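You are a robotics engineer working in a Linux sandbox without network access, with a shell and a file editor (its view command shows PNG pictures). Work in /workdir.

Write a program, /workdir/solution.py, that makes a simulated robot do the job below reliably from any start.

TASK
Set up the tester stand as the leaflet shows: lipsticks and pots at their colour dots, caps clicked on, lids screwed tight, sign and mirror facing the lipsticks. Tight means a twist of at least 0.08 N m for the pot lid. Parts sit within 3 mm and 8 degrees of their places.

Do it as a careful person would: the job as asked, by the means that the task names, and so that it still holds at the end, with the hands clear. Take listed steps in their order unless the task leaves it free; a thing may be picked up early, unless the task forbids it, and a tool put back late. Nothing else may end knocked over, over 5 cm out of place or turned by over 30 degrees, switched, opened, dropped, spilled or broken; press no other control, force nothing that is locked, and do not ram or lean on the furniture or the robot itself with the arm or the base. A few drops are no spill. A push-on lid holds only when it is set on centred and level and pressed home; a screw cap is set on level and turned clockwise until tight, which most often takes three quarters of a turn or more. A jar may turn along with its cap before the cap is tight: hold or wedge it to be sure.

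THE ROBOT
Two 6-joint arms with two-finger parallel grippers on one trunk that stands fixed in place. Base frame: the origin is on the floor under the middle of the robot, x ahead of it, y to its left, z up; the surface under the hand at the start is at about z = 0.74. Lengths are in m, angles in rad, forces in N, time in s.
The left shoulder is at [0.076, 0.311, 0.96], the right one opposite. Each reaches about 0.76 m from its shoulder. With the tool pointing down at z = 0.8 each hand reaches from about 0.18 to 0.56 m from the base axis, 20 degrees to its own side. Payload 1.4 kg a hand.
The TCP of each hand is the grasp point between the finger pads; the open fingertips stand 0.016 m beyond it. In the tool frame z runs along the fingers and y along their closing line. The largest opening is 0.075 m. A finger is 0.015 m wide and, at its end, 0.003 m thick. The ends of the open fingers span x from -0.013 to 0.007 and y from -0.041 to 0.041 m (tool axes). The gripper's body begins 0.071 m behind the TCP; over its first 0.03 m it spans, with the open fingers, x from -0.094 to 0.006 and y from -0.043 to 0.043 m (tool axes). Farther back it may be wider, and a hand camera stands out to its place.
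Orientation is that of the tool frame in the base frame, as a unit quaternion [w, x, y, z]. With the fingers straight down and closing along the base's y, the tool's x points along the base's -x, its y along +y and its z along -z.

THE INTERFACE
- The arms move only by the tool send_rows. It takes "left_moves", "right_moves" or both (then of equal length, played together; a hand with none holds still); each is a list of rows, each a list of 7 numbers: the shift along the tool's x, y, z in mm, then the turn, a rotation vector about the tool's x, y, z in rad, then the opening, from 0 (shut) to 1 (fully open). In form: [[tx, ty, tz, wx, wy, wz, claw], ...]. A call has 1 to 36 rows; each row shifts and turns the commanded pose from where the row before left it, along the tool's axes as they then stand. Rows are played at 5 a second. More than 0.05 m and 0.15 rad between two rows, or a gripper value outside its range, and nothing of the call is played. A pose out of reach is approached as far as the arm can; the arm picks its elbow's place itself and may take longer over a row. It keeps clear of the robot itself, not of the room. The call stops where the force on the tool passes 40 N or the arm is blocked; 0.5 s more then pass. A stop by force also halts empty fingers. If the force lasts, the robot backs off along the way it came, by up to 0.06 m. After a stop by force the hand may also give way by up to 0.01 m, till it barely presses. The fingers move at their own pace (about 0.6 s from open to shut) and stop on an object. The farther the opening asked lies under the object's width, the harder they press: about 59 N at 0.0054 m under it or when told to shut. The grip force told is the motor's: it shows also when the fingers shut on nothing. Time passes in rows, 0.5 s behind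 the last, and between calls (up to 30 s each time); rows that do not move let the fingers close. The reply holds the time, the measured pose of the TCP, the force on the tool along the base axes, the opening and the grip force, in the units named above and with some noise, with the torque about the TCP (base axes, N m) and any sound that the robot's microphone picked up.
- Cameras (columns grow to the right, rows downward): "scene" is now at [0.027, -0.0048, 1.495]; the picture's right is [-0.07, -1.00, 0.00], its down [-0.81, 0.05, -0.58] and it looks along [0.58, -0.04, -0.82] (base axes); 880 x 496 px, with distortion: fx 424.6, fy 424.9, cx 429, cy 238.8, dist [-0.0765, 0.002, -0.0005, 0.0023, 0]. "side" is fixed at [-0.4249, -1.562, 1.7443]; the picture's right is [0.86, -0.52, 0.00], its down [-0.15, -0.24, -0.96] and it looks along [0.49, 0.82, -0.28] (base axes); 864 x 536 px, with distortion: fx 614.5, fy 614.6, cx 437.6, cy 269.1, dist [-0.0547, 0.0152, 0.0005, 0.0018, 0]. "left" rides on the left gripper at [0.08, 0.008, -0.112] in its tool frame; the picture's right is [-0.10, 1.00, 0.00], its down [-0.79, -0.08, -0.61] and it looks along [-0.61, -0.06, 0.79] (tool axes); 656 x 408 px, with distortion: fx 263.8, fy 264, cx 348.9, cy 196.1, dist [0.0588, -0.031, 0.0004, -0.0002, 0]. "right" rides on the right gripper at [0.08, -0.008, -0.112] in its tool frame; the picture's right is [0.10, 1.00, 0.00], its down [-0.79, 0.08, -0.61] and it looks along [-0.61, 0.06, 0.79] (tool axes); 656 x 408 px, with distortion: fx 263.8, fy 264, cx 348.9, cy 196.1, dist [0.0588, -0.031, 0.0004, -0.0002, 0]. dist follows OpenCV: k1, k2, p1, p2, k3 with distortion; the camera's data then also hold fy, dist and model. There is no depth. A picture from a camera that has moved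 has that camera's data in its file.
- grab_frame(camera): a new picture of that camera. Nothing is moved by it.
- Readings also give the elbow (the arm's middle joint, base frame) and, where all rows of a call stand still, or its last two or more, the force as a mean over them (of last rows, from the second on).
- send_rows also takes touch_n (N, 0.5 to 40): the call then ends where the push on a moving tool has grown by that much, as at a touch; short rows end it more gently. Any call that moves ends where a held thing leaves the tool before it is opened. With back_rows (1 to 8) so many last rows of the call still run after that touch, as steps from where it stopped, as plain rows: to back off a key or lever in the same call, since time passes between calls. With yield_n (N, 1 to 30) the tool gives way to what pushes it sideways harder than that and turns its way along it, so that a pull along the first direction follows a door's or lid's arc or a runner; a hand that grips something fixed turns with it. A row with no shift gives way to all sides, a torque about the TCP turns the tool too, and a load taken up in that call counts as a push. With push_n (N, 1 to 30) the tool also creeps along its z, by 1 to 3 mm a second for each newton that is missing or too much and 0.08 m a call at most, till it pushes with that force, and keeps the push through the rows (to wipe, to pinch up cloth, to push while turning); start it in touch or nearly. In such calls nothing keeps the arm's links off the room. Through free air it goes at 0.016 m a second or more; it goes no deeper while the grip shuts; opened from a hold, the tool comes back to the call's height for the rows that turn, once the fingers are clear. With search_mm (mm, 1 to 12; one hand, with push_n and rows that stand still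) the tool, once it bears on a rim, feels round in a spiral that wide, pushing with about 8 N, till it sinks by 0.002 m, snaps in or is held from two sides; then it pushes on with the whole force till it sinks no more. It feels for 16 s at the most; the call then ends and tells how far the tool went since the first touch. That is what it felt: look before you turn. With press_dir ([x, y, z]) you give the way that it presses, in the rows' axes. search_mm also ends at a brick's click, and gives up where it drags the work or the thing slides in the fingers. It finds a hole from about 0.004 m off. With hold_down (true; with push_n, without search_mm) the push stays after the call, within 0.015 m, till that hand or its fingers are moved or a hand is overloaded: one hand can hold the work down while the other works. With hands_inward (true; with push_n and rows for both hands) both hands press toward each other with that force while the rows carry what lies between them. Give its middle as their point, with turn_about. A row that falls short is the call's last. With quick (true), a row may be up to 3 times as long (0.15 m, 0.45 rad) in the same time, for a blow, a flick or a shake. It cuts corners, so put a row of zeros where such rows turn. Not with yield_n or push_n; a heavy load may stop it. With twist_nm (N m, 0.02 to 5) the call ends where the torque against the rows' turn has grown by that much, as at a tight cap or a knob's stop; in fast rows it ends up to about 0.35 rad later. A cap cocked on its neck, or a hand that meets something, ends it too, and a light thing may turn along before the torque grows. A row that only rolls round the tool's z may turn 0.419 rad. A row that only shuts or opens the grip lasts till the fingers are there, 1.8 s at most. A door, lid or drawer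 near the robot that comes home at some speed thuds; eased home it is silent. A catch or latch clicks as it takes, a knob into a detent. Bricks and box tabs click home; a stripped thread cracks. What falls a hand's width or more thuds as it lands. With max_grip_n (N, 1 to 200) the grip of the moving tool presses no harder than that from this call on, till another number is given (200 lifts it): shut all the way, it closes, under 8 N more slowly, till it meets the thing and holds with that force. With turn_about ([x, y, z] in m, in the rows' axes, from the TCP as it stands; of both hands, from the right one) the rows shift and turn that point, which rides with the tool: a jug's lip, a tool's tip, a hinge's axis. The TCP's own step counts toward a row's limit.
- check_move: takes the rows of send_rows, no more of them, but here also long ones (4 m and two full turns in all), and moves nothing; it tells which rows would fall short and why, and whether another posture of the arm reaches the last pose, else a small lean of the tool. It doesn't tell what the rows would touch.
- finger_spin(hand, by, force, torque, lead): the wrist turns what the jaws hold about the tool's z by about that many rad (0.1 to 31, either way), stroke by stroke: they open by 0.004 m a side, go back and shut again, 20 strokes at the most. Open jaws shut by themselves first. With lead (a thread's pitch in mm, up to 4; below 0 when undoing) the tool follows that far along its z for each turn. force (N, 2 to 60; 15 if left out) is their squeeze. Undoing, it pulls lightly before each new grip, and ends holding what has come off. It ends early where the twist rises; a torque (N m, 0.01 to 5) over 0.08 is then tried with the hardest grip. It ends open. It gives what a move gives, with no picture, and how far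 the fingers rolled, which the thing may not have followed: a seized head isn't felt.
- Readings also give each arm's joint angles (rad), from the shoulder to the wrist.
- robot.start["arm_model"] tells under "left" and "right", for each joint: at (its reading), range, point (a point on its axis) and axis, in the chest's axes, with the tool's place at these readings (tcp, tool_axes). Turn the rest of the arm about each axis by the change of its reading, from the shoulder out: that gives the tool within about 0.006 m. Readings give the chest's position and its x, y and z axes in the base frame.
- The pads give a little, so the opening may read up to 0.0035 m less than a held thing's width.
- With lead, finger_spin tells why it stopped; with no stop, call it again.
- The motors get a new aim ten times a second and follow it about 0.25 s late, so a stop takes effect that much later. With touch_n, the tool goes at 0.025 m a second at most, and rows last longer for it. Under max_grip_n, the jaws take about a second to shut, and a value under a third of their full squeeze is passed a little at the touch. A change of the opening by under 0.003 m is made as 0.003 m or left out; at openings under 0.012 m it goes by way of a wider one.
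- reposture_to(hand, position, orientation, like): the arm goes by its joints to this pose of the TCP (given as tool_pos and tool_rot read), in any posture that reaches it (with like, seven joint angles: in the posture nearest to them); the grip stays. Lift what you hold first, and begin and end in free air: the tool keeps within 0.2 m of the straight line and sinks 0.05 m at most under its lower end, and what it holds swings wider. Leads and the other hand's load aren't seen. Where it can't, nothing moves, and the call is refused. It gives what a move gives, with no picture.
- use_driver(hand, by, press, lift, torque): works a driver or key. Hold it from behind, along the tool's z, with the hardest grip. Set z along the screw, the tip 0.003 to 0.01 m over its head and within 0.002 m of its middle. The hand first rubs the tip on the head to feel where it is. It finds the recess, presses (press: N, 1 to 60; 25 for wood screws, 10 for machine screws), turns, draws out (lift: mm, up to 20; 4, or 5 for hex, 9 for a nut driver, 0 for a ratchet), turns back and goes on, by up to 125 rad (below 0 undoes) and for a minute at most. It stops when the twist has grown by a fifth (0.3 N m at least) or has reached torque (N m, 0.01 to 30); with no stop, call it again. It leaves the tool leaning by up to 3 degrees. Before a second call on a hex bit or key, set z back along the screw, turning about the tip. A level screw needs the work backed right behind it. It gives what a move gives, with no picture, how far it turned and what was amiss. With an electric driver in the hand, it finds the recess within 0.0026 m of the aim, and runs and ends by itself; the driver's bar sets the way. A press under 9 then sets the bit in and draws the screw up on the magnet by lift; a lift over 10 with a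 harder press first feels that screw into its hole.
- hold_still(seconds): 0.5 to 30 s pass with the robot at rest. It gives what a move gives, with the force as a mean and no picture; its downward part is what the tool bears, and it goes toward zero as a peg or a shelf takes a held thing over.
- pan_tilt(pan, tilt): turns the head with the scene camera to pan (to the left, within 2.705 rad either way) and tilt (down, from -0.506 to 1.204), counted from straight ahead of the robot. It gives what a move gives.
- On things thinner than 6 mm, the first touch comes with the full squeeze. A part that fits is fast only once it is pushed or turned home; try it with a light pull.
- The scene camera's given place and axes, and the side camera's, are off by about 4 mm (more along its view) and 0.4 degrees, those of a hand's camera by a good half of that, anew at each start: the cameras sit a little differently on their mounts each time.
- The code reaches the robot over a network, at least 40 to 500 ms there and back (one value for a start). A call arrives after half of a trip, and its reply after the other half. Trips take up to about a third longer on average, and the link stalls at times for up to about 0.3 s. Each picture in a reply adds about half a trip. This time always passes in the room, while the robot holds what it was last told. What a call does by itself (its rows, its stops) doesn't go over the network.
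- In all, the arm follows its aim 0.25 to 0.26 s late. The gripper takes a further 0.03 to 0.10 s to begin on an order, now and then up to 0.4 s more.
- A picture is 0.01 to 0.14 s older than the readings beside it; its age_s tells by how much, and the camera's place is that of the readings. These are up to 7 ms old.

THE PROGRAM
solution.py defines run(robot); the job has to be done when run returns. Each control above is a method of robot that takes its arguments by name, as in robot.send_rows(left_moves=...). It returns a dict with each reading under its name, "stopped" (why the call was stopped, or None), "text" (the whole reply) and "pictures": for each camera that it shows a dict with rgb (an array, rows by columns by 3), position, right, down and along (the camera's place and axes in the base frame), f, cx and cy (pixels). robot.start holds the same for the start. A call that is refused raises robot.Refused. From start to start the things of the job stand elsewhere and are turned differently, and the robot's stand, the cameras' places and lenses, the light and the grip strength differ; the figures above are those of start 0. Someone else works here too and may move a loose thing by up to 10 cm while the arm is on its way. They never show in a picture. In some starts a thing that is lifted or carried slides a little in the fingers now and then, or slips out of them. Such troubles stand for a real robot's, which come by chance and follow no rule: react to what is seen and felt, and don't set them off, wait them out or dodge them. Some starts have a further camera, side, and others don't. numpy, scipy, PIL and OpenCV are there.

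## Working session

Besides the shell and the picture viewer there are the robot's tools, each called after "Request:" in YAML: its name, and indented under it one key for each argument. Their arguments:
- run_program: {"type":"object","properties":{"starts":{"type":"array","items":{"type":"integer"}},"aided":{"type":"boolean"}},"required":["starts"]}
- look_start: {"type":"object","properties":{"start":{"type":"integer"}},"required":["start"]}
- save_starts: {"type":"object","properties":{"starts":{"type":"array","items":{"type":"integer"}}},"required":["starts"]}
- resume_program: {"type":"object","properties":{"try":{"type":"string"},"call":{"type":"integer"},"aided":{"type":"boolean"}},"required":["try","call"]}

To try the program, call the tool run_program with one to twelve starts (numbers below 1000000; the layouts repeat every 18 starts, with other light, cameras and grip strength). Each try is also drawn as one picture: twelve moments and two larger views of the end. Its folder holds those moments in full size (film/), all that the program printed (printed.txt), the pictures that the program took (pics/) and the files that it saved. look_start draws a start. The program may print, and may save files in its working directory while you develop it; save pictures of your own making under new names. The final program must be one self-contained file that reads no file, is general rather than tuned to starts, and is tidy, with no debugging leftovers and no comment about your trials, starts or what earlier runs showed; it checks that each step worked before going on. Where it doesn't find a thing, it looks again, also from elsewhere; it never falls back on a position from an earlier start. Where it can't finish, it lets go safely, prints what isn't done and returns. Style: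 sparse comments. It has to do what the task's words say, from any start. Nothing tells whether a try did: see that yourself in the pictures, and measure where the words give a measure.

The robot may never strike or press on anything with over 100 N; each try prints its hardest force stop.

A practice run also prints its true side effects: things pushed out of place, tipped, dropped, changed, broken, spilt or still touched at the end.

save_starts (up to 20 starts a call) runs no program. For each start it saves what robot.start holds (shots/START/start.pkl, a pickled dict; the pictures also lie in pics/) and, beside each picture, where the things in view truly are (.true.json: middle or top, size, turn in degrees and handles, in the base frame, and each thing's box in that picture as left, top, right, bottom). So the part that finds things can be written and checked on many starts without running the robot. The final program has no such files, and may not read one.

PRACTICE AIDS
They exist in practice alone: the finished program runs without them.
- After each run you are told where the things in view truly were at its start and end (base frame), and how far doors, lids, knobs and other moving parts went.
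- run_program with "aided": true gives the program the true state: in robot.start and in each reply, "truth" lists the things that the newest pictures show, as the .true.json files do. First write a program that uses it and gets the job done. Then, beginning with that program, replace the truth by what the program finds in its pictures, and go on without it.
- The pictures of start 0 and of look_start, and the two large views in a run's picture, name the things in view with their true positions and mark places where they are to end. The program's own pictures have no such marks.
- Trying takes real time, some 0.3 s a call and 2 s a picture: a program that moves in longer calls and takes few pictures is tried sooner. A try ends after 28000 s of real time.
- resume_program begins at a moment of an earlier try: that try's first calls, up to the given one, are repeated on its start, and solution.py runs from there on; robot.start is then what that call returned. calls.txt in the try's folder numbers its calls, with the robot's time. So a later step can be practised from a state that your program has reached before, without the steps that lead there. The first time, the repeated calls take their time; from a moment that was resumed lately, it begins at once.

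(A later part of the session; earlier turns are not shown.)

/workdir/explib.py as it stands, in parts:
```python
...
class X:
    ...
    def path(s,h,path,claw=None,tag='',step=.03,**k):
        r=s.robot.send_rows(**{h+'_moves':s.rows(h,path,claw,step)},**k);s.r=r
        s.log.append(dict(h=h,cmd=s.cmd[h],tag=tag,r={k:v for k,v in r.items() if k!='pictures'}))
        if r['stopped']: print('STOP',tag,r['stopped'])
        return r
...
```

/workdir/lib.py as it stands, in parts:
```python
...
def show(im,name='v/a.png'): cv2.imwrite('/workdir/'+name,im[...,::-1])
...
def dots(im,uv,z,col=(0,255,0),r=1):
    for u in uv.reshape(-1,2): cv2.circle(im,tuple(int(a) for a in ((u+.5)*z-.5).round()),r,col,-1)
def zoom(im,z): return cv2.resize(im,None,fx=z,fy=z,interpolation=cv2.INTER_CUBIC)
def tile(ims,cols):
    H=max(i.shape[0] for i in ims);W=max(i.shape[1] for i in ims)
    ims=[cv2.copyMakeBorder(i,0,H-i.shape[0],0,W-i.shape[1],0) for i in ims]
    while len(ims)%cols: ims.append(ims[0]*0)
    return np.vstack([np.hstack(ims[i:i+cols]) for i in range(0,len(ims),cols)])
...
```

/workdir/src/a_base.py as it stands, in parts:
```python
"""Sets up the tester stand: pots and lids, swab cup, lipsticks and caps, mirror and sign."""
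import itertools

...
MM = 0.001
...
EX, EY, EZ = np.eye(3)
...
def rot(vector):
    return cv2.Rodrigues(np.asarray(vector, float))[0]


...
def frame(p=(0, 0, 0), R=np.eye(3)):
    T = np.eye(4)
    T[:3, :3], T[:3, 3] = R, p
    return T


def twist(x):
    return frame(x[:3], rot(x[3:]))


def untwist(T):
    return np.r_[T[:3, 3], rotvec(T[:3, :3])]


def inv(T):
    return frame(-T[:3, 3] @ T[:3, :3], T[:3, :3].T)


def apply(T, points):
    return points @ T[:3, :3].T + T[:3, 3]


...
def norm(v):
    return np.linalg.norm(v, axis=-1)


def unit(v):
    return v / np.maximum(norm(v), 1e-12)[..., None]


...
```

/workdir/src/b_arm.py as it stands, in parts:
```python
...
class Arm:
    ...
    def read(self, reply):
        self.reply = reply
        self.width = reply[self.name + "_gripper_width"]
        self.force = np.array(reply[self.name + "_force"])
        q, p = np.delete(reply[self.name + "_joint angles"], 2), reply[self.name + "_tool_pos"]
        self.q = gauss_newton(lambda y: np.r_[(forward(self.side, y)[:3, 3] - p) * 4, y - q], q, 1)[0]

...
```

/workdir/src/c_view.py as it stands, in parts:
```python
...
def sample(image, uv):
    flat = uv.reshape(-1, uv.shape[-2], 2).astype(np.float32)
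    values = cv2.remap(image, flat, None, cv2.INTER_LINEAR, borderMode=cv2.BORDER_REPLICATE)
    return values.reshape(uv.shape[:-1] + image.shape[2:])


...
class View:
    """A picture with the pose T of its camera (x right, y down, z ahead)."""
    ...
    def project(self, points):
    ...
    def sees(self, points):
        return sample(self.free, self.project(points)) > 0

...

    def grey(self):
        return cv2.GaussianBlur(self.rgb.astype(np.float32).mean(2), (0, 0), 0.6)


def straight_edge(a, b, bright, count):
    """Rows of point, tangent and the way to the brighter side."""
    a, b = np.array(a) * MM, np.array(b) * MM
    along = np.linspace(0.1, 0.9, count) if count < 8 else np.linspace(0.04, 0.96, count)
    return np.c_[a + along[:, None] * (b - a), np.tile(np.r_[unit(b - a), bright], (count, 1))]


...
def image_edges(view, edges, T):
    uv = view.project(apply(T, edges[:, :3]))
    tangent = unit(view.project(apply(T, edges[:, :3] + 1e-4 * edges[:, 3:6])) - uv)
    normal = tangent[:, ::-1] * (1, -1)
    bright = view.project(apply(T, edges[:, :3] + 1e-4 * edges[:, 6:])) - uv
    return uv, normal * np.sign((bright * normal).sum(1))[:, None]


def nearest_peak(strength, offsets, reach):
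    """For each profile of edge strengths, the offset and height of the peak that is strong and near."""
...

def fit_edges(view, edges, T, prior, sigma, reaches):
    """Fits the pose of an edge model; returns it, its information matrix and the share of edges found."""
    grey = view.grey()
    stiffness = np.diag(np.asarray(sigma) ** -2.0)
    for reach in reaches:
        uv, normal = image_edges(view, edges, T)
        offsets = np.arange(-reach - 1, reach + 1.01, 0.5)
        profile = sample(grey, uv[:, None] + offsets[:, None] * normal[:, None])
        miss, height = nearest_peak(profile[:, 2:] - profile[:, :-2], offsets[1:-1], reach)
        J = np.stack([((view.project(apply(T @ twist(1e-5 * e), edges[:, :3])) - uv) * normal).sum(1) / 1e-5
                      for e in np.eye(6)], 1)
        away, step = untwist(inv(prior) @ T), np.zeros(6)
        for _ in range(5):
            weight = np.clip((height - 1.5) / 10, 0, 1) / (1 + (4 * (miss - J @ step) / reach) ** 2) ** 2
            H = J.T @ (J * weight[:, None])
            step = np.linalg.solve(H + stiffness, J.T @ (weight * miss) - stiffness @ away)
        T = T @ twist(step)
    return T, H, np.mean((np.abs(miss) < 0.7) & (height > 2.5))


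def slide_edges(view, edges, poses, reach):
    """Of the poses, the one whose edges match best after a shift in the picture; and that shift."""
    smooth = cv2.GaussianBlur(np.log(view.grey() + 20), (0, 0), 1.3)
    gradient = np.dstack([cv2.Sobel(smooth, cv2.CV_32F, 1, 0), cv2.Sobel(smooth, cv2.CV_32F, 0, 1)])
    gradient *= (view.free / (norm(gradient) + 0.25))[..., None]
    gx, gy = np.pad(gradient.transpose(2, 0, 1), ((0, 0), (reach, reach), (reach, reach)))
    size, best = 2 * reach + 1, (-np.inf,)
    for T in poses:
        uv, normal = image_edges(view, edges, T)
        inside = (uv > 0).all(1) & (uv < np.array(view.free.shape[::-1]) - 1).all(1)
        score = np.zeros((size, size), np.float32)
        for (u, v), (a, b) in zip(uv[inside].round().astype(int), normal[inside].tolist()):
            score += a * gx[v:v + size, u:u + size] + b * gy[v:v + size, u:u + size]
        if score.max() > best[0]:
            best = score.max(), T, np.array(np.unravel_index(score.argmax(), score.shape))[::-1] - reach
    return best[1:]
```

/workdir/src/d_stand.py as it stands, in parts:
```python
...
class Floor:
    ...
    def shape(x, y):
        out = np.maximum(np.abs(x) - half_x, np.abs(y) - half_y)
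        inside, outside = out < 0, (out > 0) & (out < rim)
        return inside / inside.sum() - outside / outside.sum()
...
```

View /workdir/v/a.png

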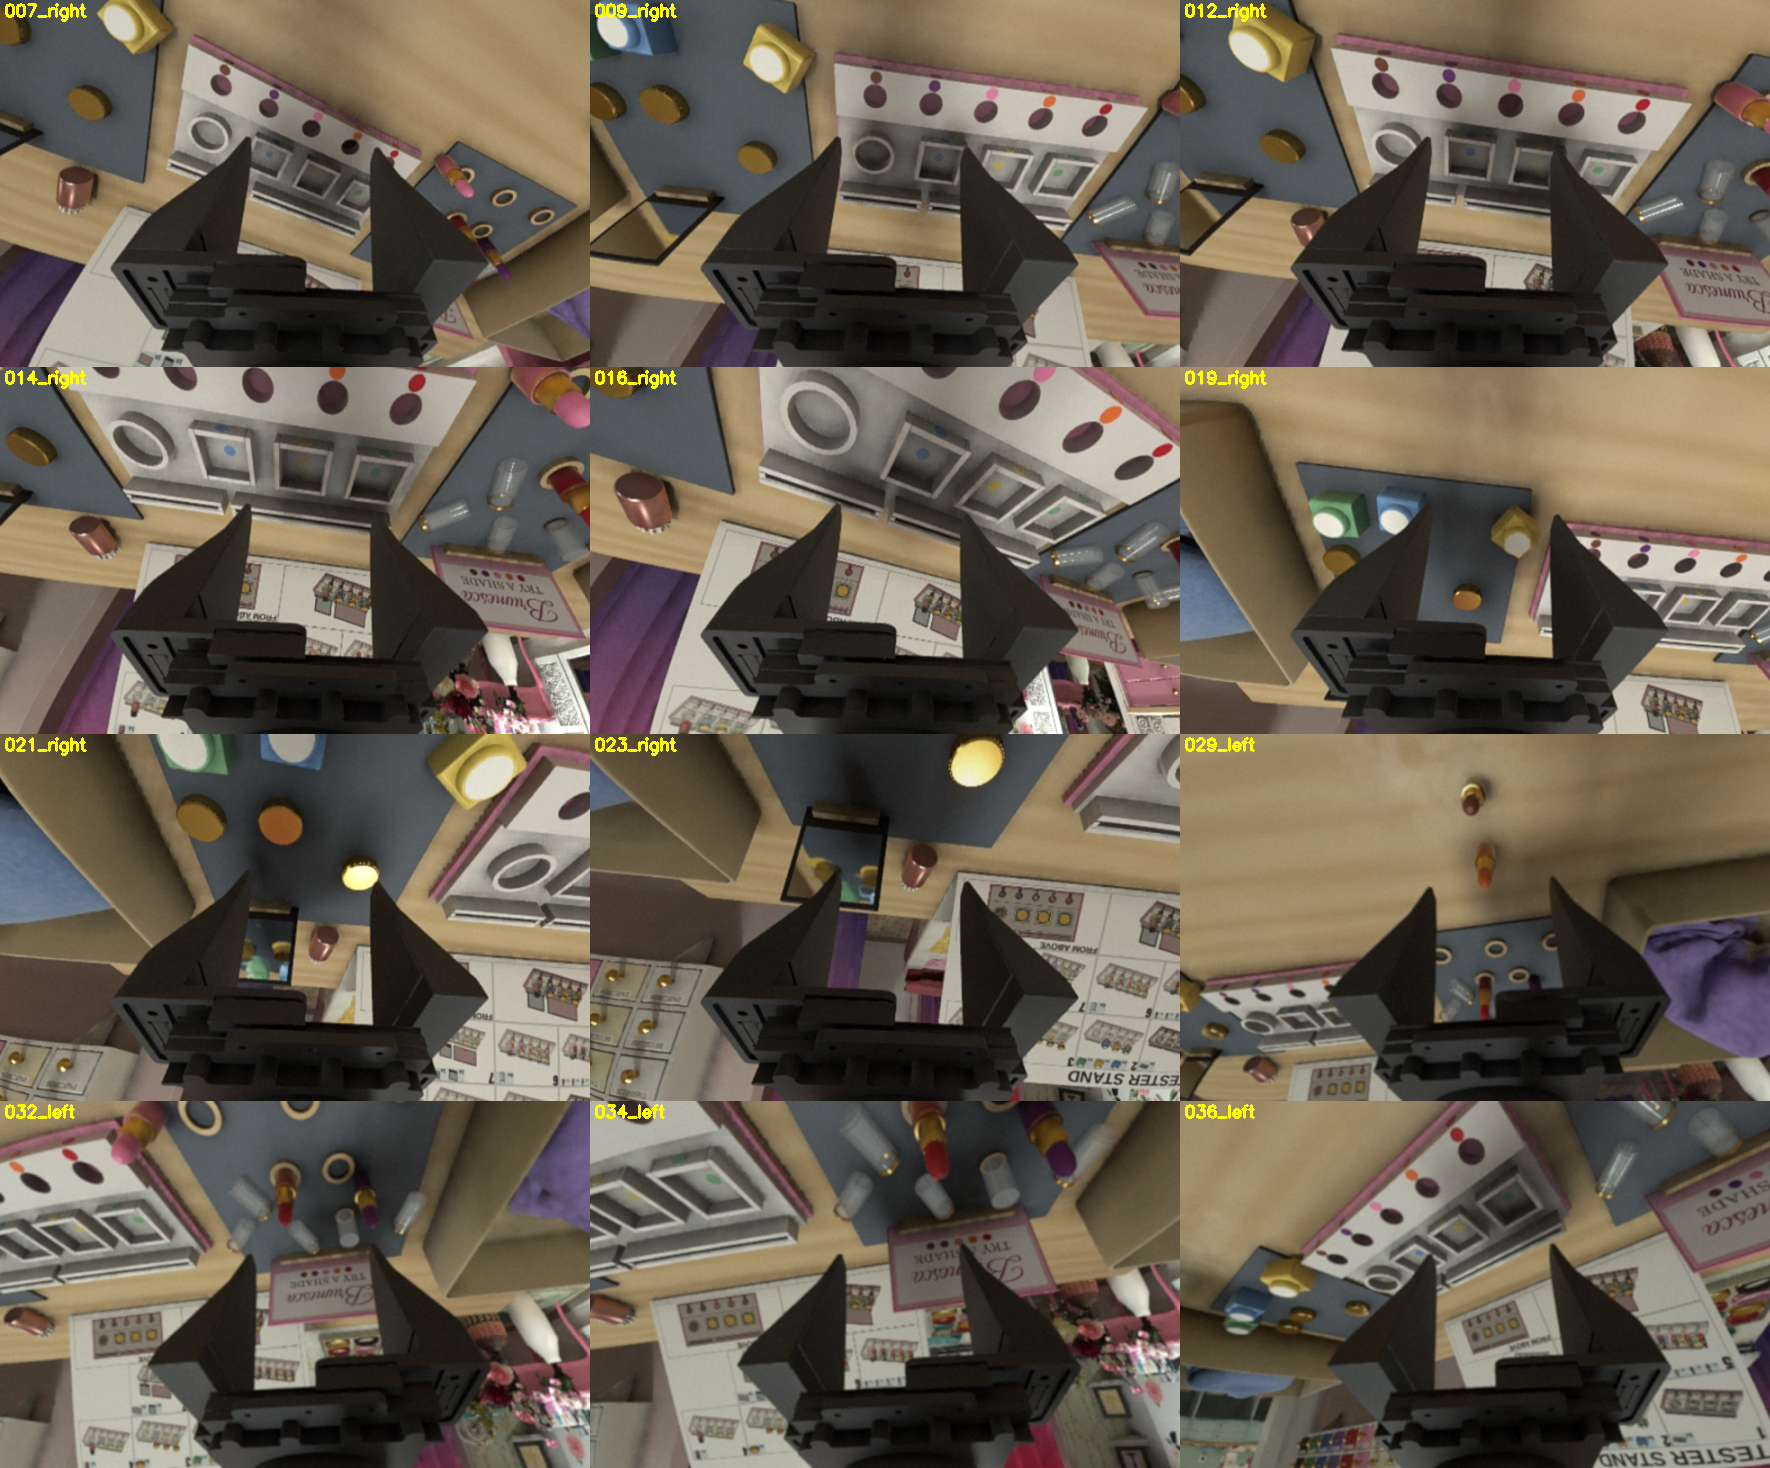

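```bash
cd /workdir; cat > t.py <<'E'
from lib import *
def crop(f,x,y,h=55,z=4):
    im=cv2.imread('runs/003_start5/pics/'+f+'.png')[...,::-1];x=int(x/.9);y=int(y/.9)
    im=cv2.copyMakeBorder(im,100,100,100,100,0)
    return zoom(np.clip(im[y+100-h:y+100+h,x+100-h:x+100+h]*1.25,0,255).astype(np.uint8),z)
show(tile([crop('012_right',90,45),crop('021_right',475,40),crop('016_right',55,135),crop('021_right',200,85),
crop('034_left',345,35),crop('034_left',280,45),crop('034_left',430,60),crop('032_left',140,40),
crop('007_right',455,180),crop('029_left',300,95),crop('023_right',250,95),crop('014_right',495,195)],4))
E
python t.py; python - <<'E'
import pickle
import sys; sys.path.insert(0,'/workdir')
import os; os.chdir('/workdir')
D,V=pickle.load(open('standfit2.pkl','rb'))
print(D); print(type(V[0]), [type(a) for a in V[0]] if isinstance(V[0],(list,tuple)) else V[0].keys())
E
```

```text
{'hy': np.float64(-46.01991679451124), 'hr': np.float64(9.990453064583205), 'hp': 50, 'sz': np.float64(26.976254935736563), 'sx': np.float64(134.9518131371357), 'sy0': np.float64(-68.11637575716449), 'sy1': np.float64(-24.153345771815044), 'bz': 6, 'dy': np.float64(-61.91379498195353), 'dr': np.float64(4.678309641530759), 'px0': np.float64(-97.96773201782796), 'pp': np.float64(64.02033086666486), 'py': np.float64(10.032157945676747), 'pi': np.float64(18.77379230381828), 'po': np.float64(23.145369161795696), 'pz': np.float64(34.4620030870385), 'fz': np.float64(20.82262079785081), 'rx': np.float64(98.02559517534335), 'ry': np.float64(9.997455628110432), 'ri': np.float64(17.378241883636605), 'ro': np.float64(21.423041944333697), 'rz': np.float64(34.916253931931635), 'a0': np.float64(-128.13584351584822), 'a1': np.float64(32.251324684192326), 'b0': np.float64(40.96045417161881), 'b1': np.float64(130.99593363326912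), 'ky0': np.float64(55.47278540131269), 'ky1': np.float64(72.89557285279542), 'kz': np.float64(40.536863706591284), 'sl0': np.float64(60.86550229975757), 'sl1': np.float64(65.81708913499507), 'ai0': np.float64(-123.96208843034553), 'ai1': np.float64(27.99053825065768), 'bi0': np.float64(45.21988560936647), 'bi1': np.float64(126.94769121405457), 'pdr': np.float64(4.600496297757531), 'bx': np.float64(138.94481937199387), 'by': np.float64(74.62808149535529)}
<class 'dict'> dict_keys(['s', 'h', 'c0', 'c', 'R', 't', 'mask', 'r', 'cmd', 'q', 'n', 'qj', 'mt', 'mR'])
```

View /workdir/v/a.png

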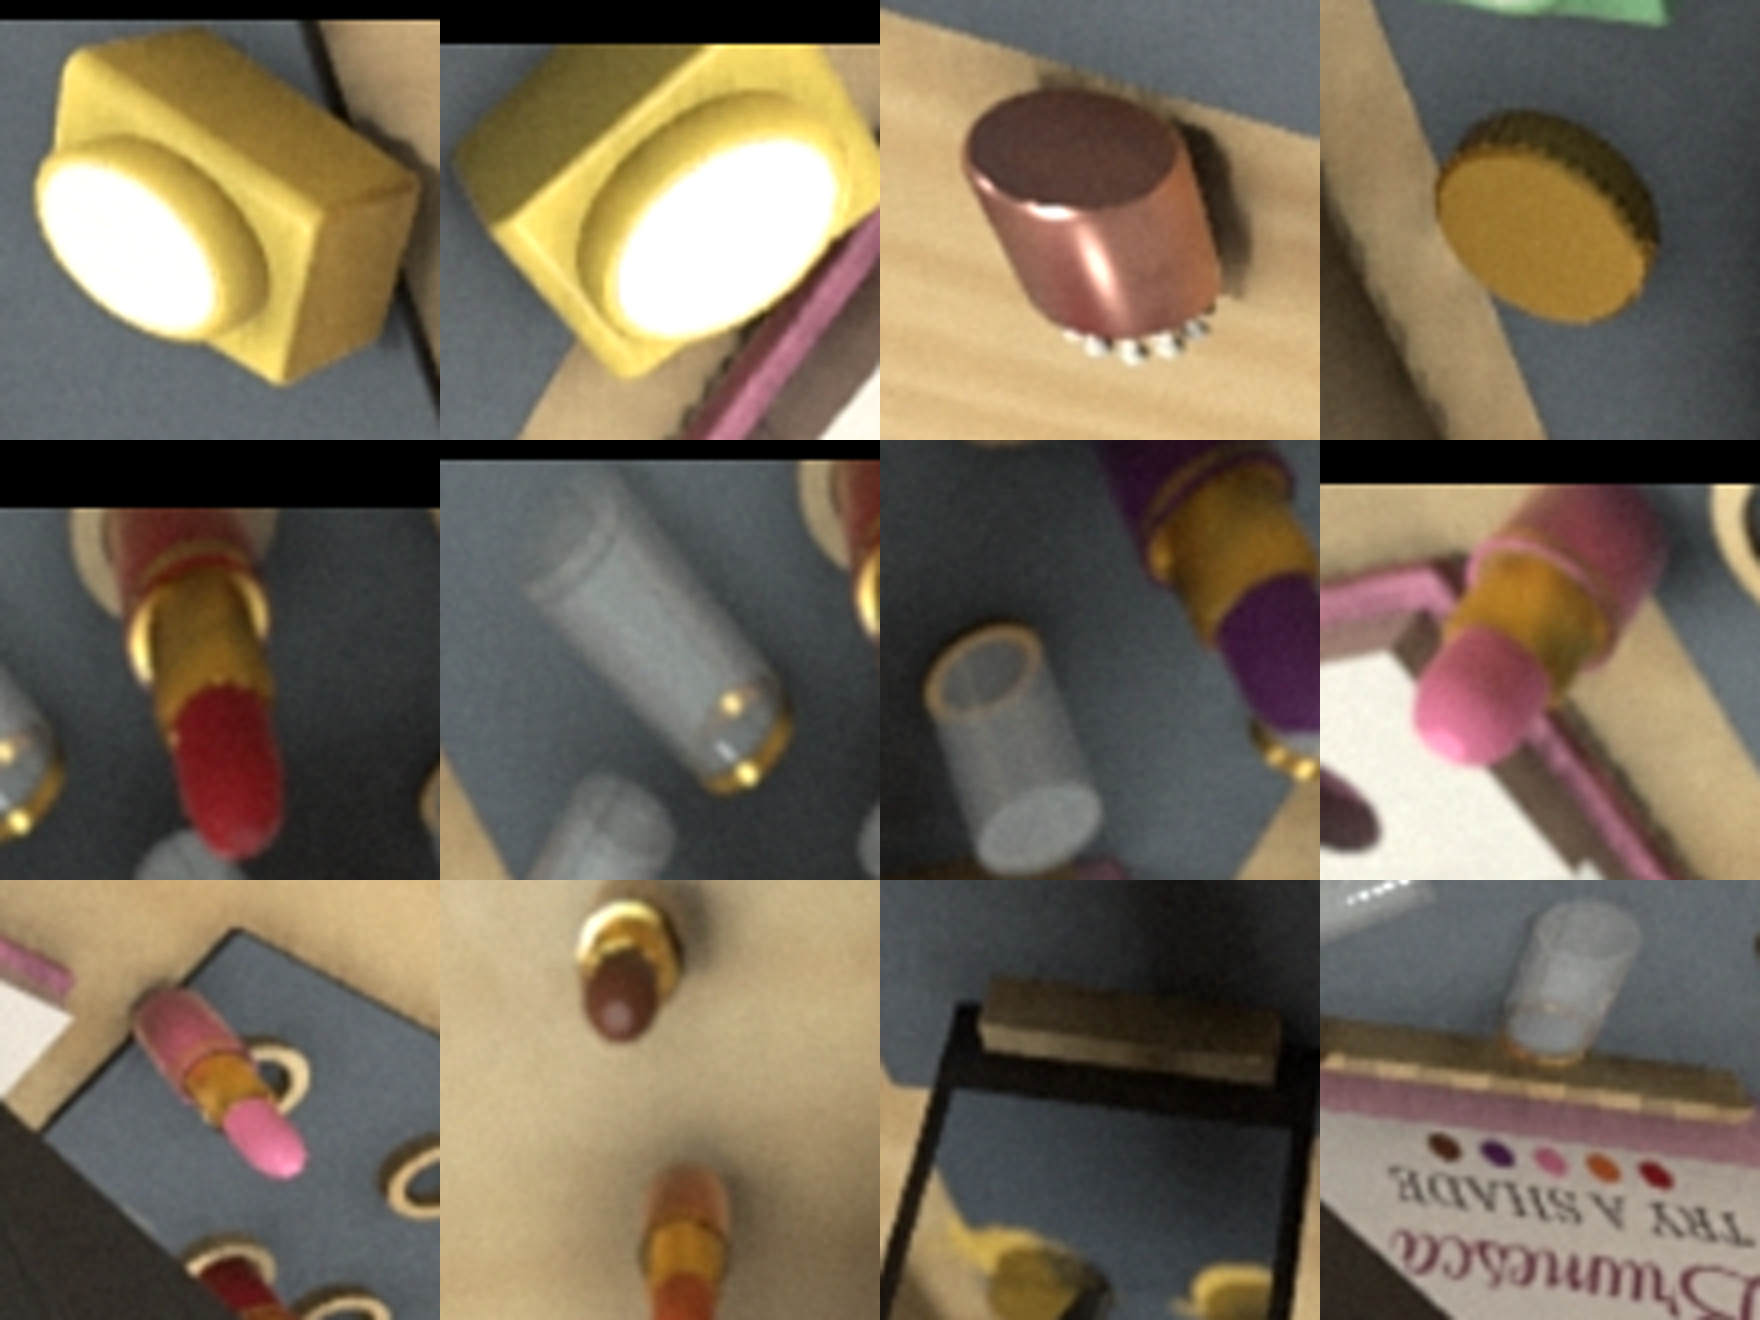

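```bash
cd /workdir; cat vis0.py | head -50; python - <<'E'
import pickle,sys,os
sys.path.insert(0,'/workdir')
D,V=pickle.load(open('standfit2.pkl','rb'))
v=V[0]
for k in v: print(k, type(v[k]), getattr(v[k],'shape',None), v[k] if k in('s','h','t','n') else '')
print(v['c'].__dict__.keys(), v['r'].keys())
E
ls -la standfit2.pkl; free -m
```

```text
from kin import *
import cv2
class Cam:
    def __init__(s,pic):
        s.p=np.array(pic['position'],float);M=np.array([pic['right'],pic['down'],pic['along']],float).T
        u,_,v=np.linalg.svd(M);s.R=u@v;s.f=np.array([pic['f'],pic['fy']]);s.c=np.array([pic['cx'],pic['cy']]);s.d=np.array(pic['dist'],float);s.rgb=pic['rgb']
    def projc(s,Q):
        x=Q[...,0]/Q[...,2];y=Q[...,1]/Q[...,2];r=np.minimum(x*x+y*y,3.);k1,k2,p1,p2,_=s.d
        g=1+k1*r+k2*r*r
        return np.stack([x*g+2*p1*x*y+p2*(r+2*x*x),y*g+p1*(r+2*y*y)+2*p2*x*y],-1)*s.f+s.c
    def proj(s,P): return s.projc((P-s.p)@s.R)
    def ray(s,uv):
        K=np.array([[s.f[0],0,s.c[0]],[0,s.f[1],s.c[1]],[0,0,1]])
        n=cv2.undistortPointsIter(np.array(uv,float).reshape(-1,1,2),K,s.d,None,None,(3,30,1e-9))[:,0]
        return np.c_[n,np.ones(len(n))]@s.R.T
    def onz(s,uv,z):
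        d=s.ray(uv);return s.p+d*((z-s.p[2])/d[:,2])[:,None]
def ortho(cam,R,t,z,xr,yr,res):
    X,Y=np.meshgrid(np.arange(*xr,res),np.arange(yr[1],yr[0],-res))
    uv=cam.proj(np.stack([X,Y,X*0+z],-1)@R.T+t).astype(np.float32)
    return cv2.remap(cam.rgb,uv[...,0],uv[...,1],cv2.INTER_CUBIC)
def grid(im,xr,yr,res,step=.01):
    im=im.copy()
    for x in np.arange(np.ceil(xr[0]/step),xr[1]/step):
        u=int(round((x*step-xr[0])/res));cv2.line(im,(u,0),(u,12 if x%5 else 30),(0,255,255),1)
        if x%2==0: cv2.putText(im,'%d'%round(x*step*1000),(u-10,42),0,.4,(0,255,255),1)
        for y in np.arange(np.ceil(yr[0]/step),yr[1]/step): cv2.circle(im,(u,int(round((yr[1]-y*step)/res))),1,(0,255,255),-1)
    for y in np.arange(np.ceil(yr[0]/step),yr[1]/step):
        v=int(round((yr[1]-y*step)/res));cv2.putText(im,'%d'%round(y*step*1000),(2,v+4),0,.4,(0,255,255),1)
    return im
def show(im,name='v/a.png'): cv2.imwrite(name,im[...,::-1])
s <class 'int'> None 10
h <class 'str'> None left
c0 <class 'vis0.Cam'> None 
c <class 'vis0.Cam'> None 
R <class 'numpy.ndarray'> (3, 3) 
t <class 'numpy.ndarray'> (3,) [ 0.54 -0.09  0.74]
mask <class 'numpy.ndarray'> (408, 656) 
r <class 'dict'> None 
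cmd <class 'dict'> None 
q <class 'numpy.float64'> () 
n <class 'int'> None 746
qj <class 'numpy.ndarray'> (6,) 
mt <class 'numpy.ndarray'> (3,) 
mR <class 'numpy.ndarray'> (3, 3) 
dict_keys(['p', 'R', 'f', 'c', 'd', 'rgb']) dict_keys(['stopped', 'text', 'clock', 'left_tool_pos', 'left_tool_rot', 'left_force', 'left_mean force', 'left_wrist_torque', 'left_gripper_width', 'left_gripper_force', 'left_joint angles', 'left_elbow', 'right_tool_pos', 'right_tool_rot', 'right_force', 'right_mean force', 'right_wrist_torque', 'right_gripper_width', 'right_gripper_force', 'right_joint angles', 'right_elbow', 'chest position', 'chest axes', 'head pan, tilt', 'truth'])
-rw-r--r-- 1 agent agent 170284609 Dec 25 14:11 standfit2.pkl
               total        used        free      shared  buff/cache   available
Mem:            3984         365        3336          13         502        3619
Swap:              0           0           0
```

```bash
cd /workdir; cat > src/e_parts.py <<'E'
# ---------------------------------------------------------------- shapes

CIRCLE = np.array([(np.cos(a), np.sin(a)) for a in np.arange(48) * np.pi / 24])


def oblong(x, y):
    return np.array([(x, y), (-x, y), (-x, -y), (x, -y)], float)


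class Shape:
    """Bodies that are each an outline swept along a profile of (scale, z in mm, paint from there on)."""

    def __init__(self, *bodies):
        self.bodies, seams, spots = [], [], []
        for outline, profile in bodies:
            scale, z, paints = (np.array(column) for column in zip(*profile))
            corner = np.dstack([outline * scale[:, None, None], np.tile(z[:, None], len(outline))]) * MM
            self.bodies.append((outline, scale * MM, z * MM + np.arange(len(z)) * 1e-9))
            onward = np.roll(corner, -1, 1)
            middle = (corner[1:] + corner[:-1] + onward[1:] + onward[:-1]) / 4
            normal = unit(np.cross(onward[1:] - corner[:-1], corner[1:] - onward[:-1]))
            for i, j in np.ndindex(middle.shape[:2]):
                sparse = len(outline) > 4 and j % 2
                lines = [(corner[i, j], corner[i + 1, j], (i, j - 1))]
                if i and not sparse:
                    lines.append((corner[i, j], onward[i, j], (i - 1, j)))
                for a, b, other in lines:
                    count = int(min(norm(b - a) / (3 * MM) + 1, 14))
                    sharp = normal[i, j] @ normal[other] < 0.8 or paints[i] != paints[other[0]]
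                    for p in a + (b - a) * (np.arange(count)[:, None] + 0.5) / count:
                        seams.append(np.r_[p, unit(b - a), sharp, [
                            value for face in ((i, j), other)
                            for value in (*unit(middle[face] - (a + b) / 2), *normal[face], paints[face[0]])]])
                across, up = ((0.5,), (0.3, 0.7)) if len(outline) > 4 else ((0.2, 0.5, 0.8), (0.3, 0.7))
                if norm(corner[i + 1, j] - corner[i, j]) > 4 * MM and (len(outline) == 4 or j % 4 == 0):
                    for s, t in itertools.product(across, up):
                        low, high = (corner[k, j] + (onward[k, j] - corner[k, j]) * s for k in (i, i + 1))
                        spots.append(np.r_[low + (high - low) * t, normal[i, j], paints[i]])
        self.seams, self.spots = np.array(seams), np.array(spots)
        self.size = np.abs(self.seams[:, :3]).max(0) * (2, 2, 1)
        self.round = all(len(outline) > 4 for outline, _ in bodies)

    def shaded(self, points, eye):
        """Whether the shape itself lies between the points and the eye."""
        path = points[:, None] + unit(eye - points)[:, None] * (1.5 ** np.arange(11) * MM)[:, None]
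        inside = False
        for outline, scale, z in self.bodies:
            out = norm(path[..., :2]) if len(outline) > 4 else (np.abs(path[..., :2]) / outline[0]).max(-1)
            inside |= (out < 0.97 * np.interp(path[..., 2], z, scale, 0, 0)).any(1)
        return inside

    def outline(self, eye):
        """The edges that show from the eye, and the paint inside each (-1 for a mere crease)."""
        s = self.seams
        first, second = (((eye - s[:, :3]) * s[:, k:k + 3]).sum(1) > 0 for k in (10, 17))
        keep = (first ^ second) | (first & second & (s[:, 6] > 0))
        s, first, second = s[keep], first[keep], second[keep]
        inside = np.where(first[:, None], s[:, 7:14], s[:, 14:21])
        paint = np.where(first & second & (s[:, 13] == s[:, 20]), -1, inside[:, 6])
        keep = ~self.shaded(s[:, :3], eye)
        return np.c_[s[:, :6], inside[:, :3]][keep], paint[keep].astype(int)

    def surface(self, eye):
        s = self.spots[(unit(eye - self.spots[:, :3]) * self.spots[:, 3:6]).sum(1) > 0.3]
        s = s[~self.shaded(s[:, :3], eye)]
        return s[:, :3], s[:, 6].astype(int)
E
python - <<'E'
import re
s=open('/workdir/src/c_view.py').read()
old=s[s.index('def fit_edges('):s.index('def slide_edges(')]
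new='''def edge_misses(view, edges, T, reach, signed):
    """For each edge, how far off it lies in the picture, how strong it is, and how it moves with T."""
    uv, normal = image_edges(view, edges, T)
    offsets = np.arange(-reach - 1, reach + 1.01, 0.5)
    profile = sample(view.smooth(), uv[:, None] + offsets[:, None] * normal[:, None])
    rise = profile[:, 2:] - profile[:, :-2]
    miss, height = nearest_peak(rise.mean(2) if signed else norm(rise) / 1.7 - 1.5, offsets[1:-1], reach)
    return np.c_[miss, height, np.stack([((view.project(apply(T @ twist(1e-5 * e), edges[:, :3])) - uv) * normal).sum(1)
                                         for e in np.eye(6)], 1) / 1e-5]


def fit_edges(sights, T, prior, sigma, reaches, signed=True):
    """Fits a pose to pairs of view and edges; returns it, its information matrix and the share of edges found."""
    stiffness = np.diag(np.asarray(sigma) ** -2.0)
    for reach in reaches:
        rows = np.vstack([edge_misses(view, edges, T, reach, signed) for view, edges in sights])
        miss, height, J = rows[:, 0], rows[:, 1], rows[:, 2:]
        away, step = untwist(inv(prior) @ T), np.zeros(6)
        for _ in range(5):
            weight = np.clip((height - 1.5) / 10, 0, 1) / (1 + (4 * (miss - J @ step) / reach) ** 2) ** 2
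            H = J.T @ (J * weight[:, None])
            step = np.linalg.solve(H + stiffness, J.T @ (weight * miss) - stiffness @ away)
        T = T @ twist(step)
    return T, H, np.mean((np.abs(miss) < 0.7) & (height > 2.5))


'''
s=s.replace(old,new)
s=s.replace('''    def grey(self):
        return cv2.GaussianBlur(self.rgb.astype(np.float32).mean(2), (0, 0), 0.6)
''','''    def smooth(self):
        return smoothed(self)
''')
s=s.replace('''def straight_edge(''','''@functools.lru_cache(6)
def smoothed(view):
    return cv2.GaussianBlur(view.rgb.astype(np.float32), (0, 0), 0.6)


def straight_edge(''',1)
s=s.replace('view.grey() + 20','view.smooth().mean(2) + 20')
s=s.replace('''    def smooth(self):
        return smoothed(self)
''','').replace('view.smooth()','smoothed(view)').replace('\n\n\n\n','\n\n\n')
open('/workdir/src/c_view.py','w').write(s)
s=open('/workdir/src/d_stand.py').read()
s=s.replace('fit_edges(view, edges,','fit_edges([(view, edges)],')
open('/workdir/src/d_stand.py','w').write(s)
s=open('/workdir/src/a_base.py').read()
s=s.replace('import itertools','import functools\nimport itertools')
open('/workdir/src/a_base.py','w').write(s)
E
cat > t.py <<'E'
from lib import *
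D,V=pickle.load(open('standfit2.pkl','rb'))
out=[]
for v in V:
    c=v['c'];w=View(dict(right=c.R[:,0],down=c.R[:,1],along=c.R[:,2],position=c.p,f=c.f[0],fy=c.f[1],cx=c.c[0],cy=c.c[1],dist=list(c.d),rgb=c.rgb))
    w.free[v['mask']]=0
    out.append(dict(s=v['s'],h=v['h'],T=w.T,f=w.f,c=w.c,dist=w.dist,png=cv2.imencode('.png',w.rgb)[1],free=cv2.imencode('.png',w.free)[1],S=frame(v['t'],v['R'])))
pickle.dump(out,open('views.pkl','wb'))
import collections;print(collections.Counter((v['s'],tuple(v['t'].round(4))) for v in V))
E
python t.py
cat >> lib.py <<'E'
def loadviews(s=None):
    out=[]
    for d in pickle.load(open('/workdir/views.pkl','rb')):
        if s is not None and d['s']!=s: continue
        w=View.__new__(View);w.__dict__.update(d);w.rgb=cv2.imdecode(d['png'],-1);w.free=cv2.imdecode(d['free'],-1);del w.png;out.append(w)
    return out
def things(s): return json.load(open(f'/workdir/shots/{s}/pics/000_scene.true.json'))['things']
def truepose(t,h=None):
    h=h or t['size'][2];R=rot(np.radians(t['yaw'])*EZ)@rot(np.radians(t['tilt'])*EY)
    return frame(np.array(t['centre'])-R[:,2]*h/2,R)
E
python - <<'E'
import sys;sys.path.insert(0,'/workdir')
from lib import *
for s in (6,9,10,13):
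    print(s)
    for t in things(s): print('  ',t['name'],t['centre'],t['yaw'],t['tilt'],t['foot_top_z'])
E
```

```text
Counter({(10, (np.float64(0.54), np.float64(-0.09), np.float64(0.74))): 52, (6, (np.float64(0.526), np.float64(-0.065), np.float64(0.74))): 52, (9, (np.float64(0.54), np.float64(-0.09), np.float64(0.74))): 52, (13, (np.float64(0.534), np.float64(-0.123), np.float64(0.74))): 52})
6
   tester stand [0.526, -0.065, 0.76] 165.0 0 [0.74, 0.78]
   tester lipstick [0.53, 0.165, 0.78] -90.0 0 [0.746, 0.814]
   tester lipstick [0.3, 0.301, 0.774] -157.0 0 [0.74, 0.808]
   tester lipstick [0.489, 0.083, 0.78] -69.0 0 [0.746, 0.814]
   tester lipstick [0.537, 0.248, 0.78] -138.0 0 [0.746, 0.814]
   tester lipstick [0.449, 0.229, 0.78] 110.0 0 [0.746, 0.814]
   cream pot [0.475, -0.44, 0.764] -90.0 0 [0.746, 0.782]
   cream pot [0.485, -0.265, 0.764] 15.0 0 [0.746, 0.782]
   cream pot [0.479, -0.333, 0.764] 154.0 0 [0.746, 0.782]
   swab cup [0.629, -0.266, 0.78] 87.0 0 [0.746, 0.815]
   tester sign [0.655, 0.19, 0.796] -90.0 0 [0.746, 0.846]
   tester mirror [0.655, -0.415, 0.796] -90.0 0 [0.746, 0.846]
   lipstick cap [0.572, 0.294, 0.756] -79.0 90 [0.746, 0.766]
   lipstick cap [0.607, 0.224, 0.756] -103.0 90 [0.746, 0.766]
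   lipstick cap [0.569, 0.154, 0.756] 124.0 90 [0.746, 0.766]
   lipstick cap [0.613, 0.103, 0.756] 96.0 90 [0.746, 0.766]
9
   tester stand [0.54, -0.09, 0.76] -90.0 0 [0.74, 0.78]
   tester lipstick [0.537, 0.171, 0.78] -91.0 0 [0.746, 0.814]
   tester lipstick [0.335, 0.211, 0.774] 13.0 0 [0.74, 0.808]
   tester lipstick [0.476, 0.122, 0.78] -91.0 0 [0.746, 0.814]
   tester lipstick [0.538, 0.221, 0.78] -91.0 0 [0.746, 0.814]
   tester lipstick [0.392, 0.192, 0.774] -69.0 0 [0.74, 0.808]
   cream pot [0.475, -0.44, 0.764] -90.0 0 [0.746, 0.782]
   cream pot [0.492, -0.269, 0.764] 87.0 0 [0.746, 0.782]
   cream pot [0.473, -0.36, 0.764] -166.0 0 [0.746, 0.782]
   swab cup [0.702, -0.467, 0.774] 42.0 0 [0.74, 0.809]
   tester sign [0.663, 0.193, 0.796] -91.0 0 [0.746, 0.846]
   tester mirror [0.655, -0.415, 0.796] -90.0 0 [0.746, 0.846]
   lipstick cap [0.624, 0.284, 0.756] 94.0 90 [0.746, 0.766]
   lipstick cap [0.582, 0.219, 0.756] 96.0 90 [0.746, 0.766]
   lipstick cap [0.597, 0.169, 0.767] -1.0 0 [0.746, 0.789]
   lipstick cap [0.596, 0.114, 0.767] -1.0 0 [0.746, 0.789]
10
   tester stand [0.54, -0.09, 0.76] -90.0 0 [0.74, 0.78]
   tester lipstick [0.53, 0.165, 0.78] -90.0 0 [0.746, 0.814]
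   tester lipstick [0.293, 0.255, 0.774] -30.0 0 [0.74, 0.808]
   tester lipstick [0.456, 0.134, 0.78] 25.0 0 [0.746, 0.814]
   tester lipstick [0.53, 0.215, 0.78] -90.0 0 [0.746, 0.814]
   tester lipstick [0.47, 0.19, 0.78] -90.0 0 [0.746, 0.814]
   cream pot [0.465, -0.441, 0.764] -90.0 0 [0.746, 0.782]
   cream pot [0.473, -0.305, 0.764] -60.0 0 [0.746, 0.782]
   cream pot [0.465, -0.371, 0.764] -90.0 0 [0.746, 0.782]
   swab cup [0.644, -0.326, 0.78] -156.0 0 [0.746, 0.815]
   tester sign [0.655, 0.19, 0.796] -90.0 0 [0.746, 0.846]
   tester mirror [0.645, -0.416, 0.796] -90.0 0 [0.746, 0.846]
   lipstick cap [0.574, 0.275, 0.756] -52.0 90 [0.743, 0.768]
   lipstick cap [0.573, 0.209, 0.756] -160.0 89 [0.743, 0.769]
   lipstick cap [0.564, 0.16, 0.756] 120.0 90 [0.745, 0.767]
   lipstick cap [0.619, 0.074, 0.755] -35.0 103 [0.736, 0.773]
13
   tester stand [0.534, -0.123, 0.76] -167.0 0 [0.74, 0.78]
   tester lipstick [0.53, 0.165, 0.78] -90.0 0 [0.746, 0.814]
   tester lipstick [0.395, 0.244, 0.749] 92.0 90 [0.736, 0.762]
   tester lipstick [0.462, 0.06, 0.774] -115.0 0 [0.74, 0.808]
   tester lipstick [0.53, 0.215, 0.78] -90.0 0 [0.746, 0.814]
   tester lipstick [0.392, 0.195, 0.749] -89.0 90 [0.738, 0.76]
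   cream pot [0.495, -0.463, 0.764] -12.0 0 [0.746, 0.782]
   cream pot [0.476, -0.312, 0.764] 40.0 0 [0.746, 0.782]
   cream pot [0.502, -0.375, 0.764] -92.0 0 [0.746, 0.782]
   swab cup [0.633, -0.466, 0.78] -100.0 0 [0.746, 0.815]
   tester sign [0.655, 0.19, 0.796] -90.0 0 [0.746, 0.846]
   tester mirror [0.668, -0.413, 0.796] -90.0 0 [0.746, 0.846]
   lipstick cap [0.597, 0.277, 0.756] 98.0 90 [0.746, 0.766]
   lipstick cap [0.613, 0.209, 0.756] -177.0 90 [0.746, 0.766]
   lipstick cap [0.581, 0.171, 0.756] 174.0 90 [0.746, 0.766]
   lipstick cap [0.59, 0.11, 0.767] 0.0 0 [0.746, 0.789]
```

```bash
cd /workdir; cat > dims.py <<'E'
from lib import *
def lip(d): return Shape((CIRCLE,[(0,0,0),(d[0],0,0),(d[0],d[1],0),(d[2],d[1],1),(d[2],d[3],1),(d[4],d[3],1),(d[4],d[5],1),(d[6],d[5],0),(d[6],d[7],0),(d[6]*.85,d[7]+.55*(d[8]-d[7]),0),(d[6]*.5,d[7]+.88*(d[8]-d[7]),0),(0,d[8],0)]))
def pot(d): return Shape((oblong(1,1),[(0,0,0),(d[0],0,0),(d[0],d[1],0),(0,d[1],0)]),(CIRCLE,[(d[2],d[1],0),(d[2],d[3],0),(d[4],d[3]+.3,2),(0,d[3]+.3,2)]))
def cup(d): return Shape((CIRCLE,[(0,0,0),(d[0],0,0),(d[0],d[1],0),(0,d[1],0)]))
def cap(d): return Shape((CIRCLE,[(0,0,0),(d[0],0,1),(d[0],d[2],0),(d[0],d[1],0),(0,d[1],0)]))
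def sights(V,sh,T,far=.3):
    out=[]
    for v in V:
        if norm(v.T[:3,3]-T[:3,3])>far: continue
        e,p=sh.outline(apply(inv(T),v.T[:3,3]));k=v.sees(apply(T,e[:,:3]))
        if k.mean()>.8: out.append((v,e[k]))
    return out
def crop(v,sh,T,h=45,z=4,pts=True):
    c=v.project(apply(T,sh.size*(0,0,.5))).round().astype(int)
    im=cv2.copyMakeBorder(v.rgb,200,200,200,200,0);c=np.clip(c,-100,[750 if v.rgb.shape[1]<700 else 950,500 if v.rgb.shape[1]<700 else 590])
    im=zoom(np.clip(im[c[1]+200-h:c[1]+200+h,c[0]+200-h:c[0]+200+h]*1.2,0,255).astype(np.uint8),z)
    e,p=sh.outline(apply(inv(T),v.T[:3,3]))
    if pts: dots(im,v.project(apply(T,e[:,:3]))-c+h,z,r=1)
    return im
if __name__=='__main__':
    ims=[]
    for s,i,sh in ((6,3,lip([9.5,30,8.6,32,7.3,48,6.3,62,68])),(13,3,lip([9.5,30,8.6,32,7.3,48,6.3,62,68])),(6,7,pot([18,27,15,36,13])),(6,9,cup([17,50]))):
        V=loadviews(s);T=truepose(things(s)[i]);S=sights(V,sh,T,.4)
        T2,H,share=fit_edges(S,T,T,[.003,.003,1e-4,1e-4,1e-4,.03],(3,2,1.5),False);print(len(S),untwist(inv(T)@T2)*1e3,share)
        S.sort(key=lambda a:norm(a[0].T[:3,3]-T[:3,3]))
        ims+=[crop(v,sh,T2) for v,e in S[:10:2]]
    show(tile(ims,5))
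E
python dims.py
```

```text
17 [ 1.1999  0.6852  0.0136  0.0003  0.0006 -0.2215] 0.45235565001771166
11 [-0.3455  0.8294  0.0232 -0.0008  0.0006  0.6108] 0.4243093922651934
10 [-1.661   0.5065  0.002  -0.0005 -0.0002 -1.361 ] 0.5062706270627063
6 [-1.3381  0.5594 -0.0022 -0.0002  0.0001 -0.1135] 0.22872340425531915
```

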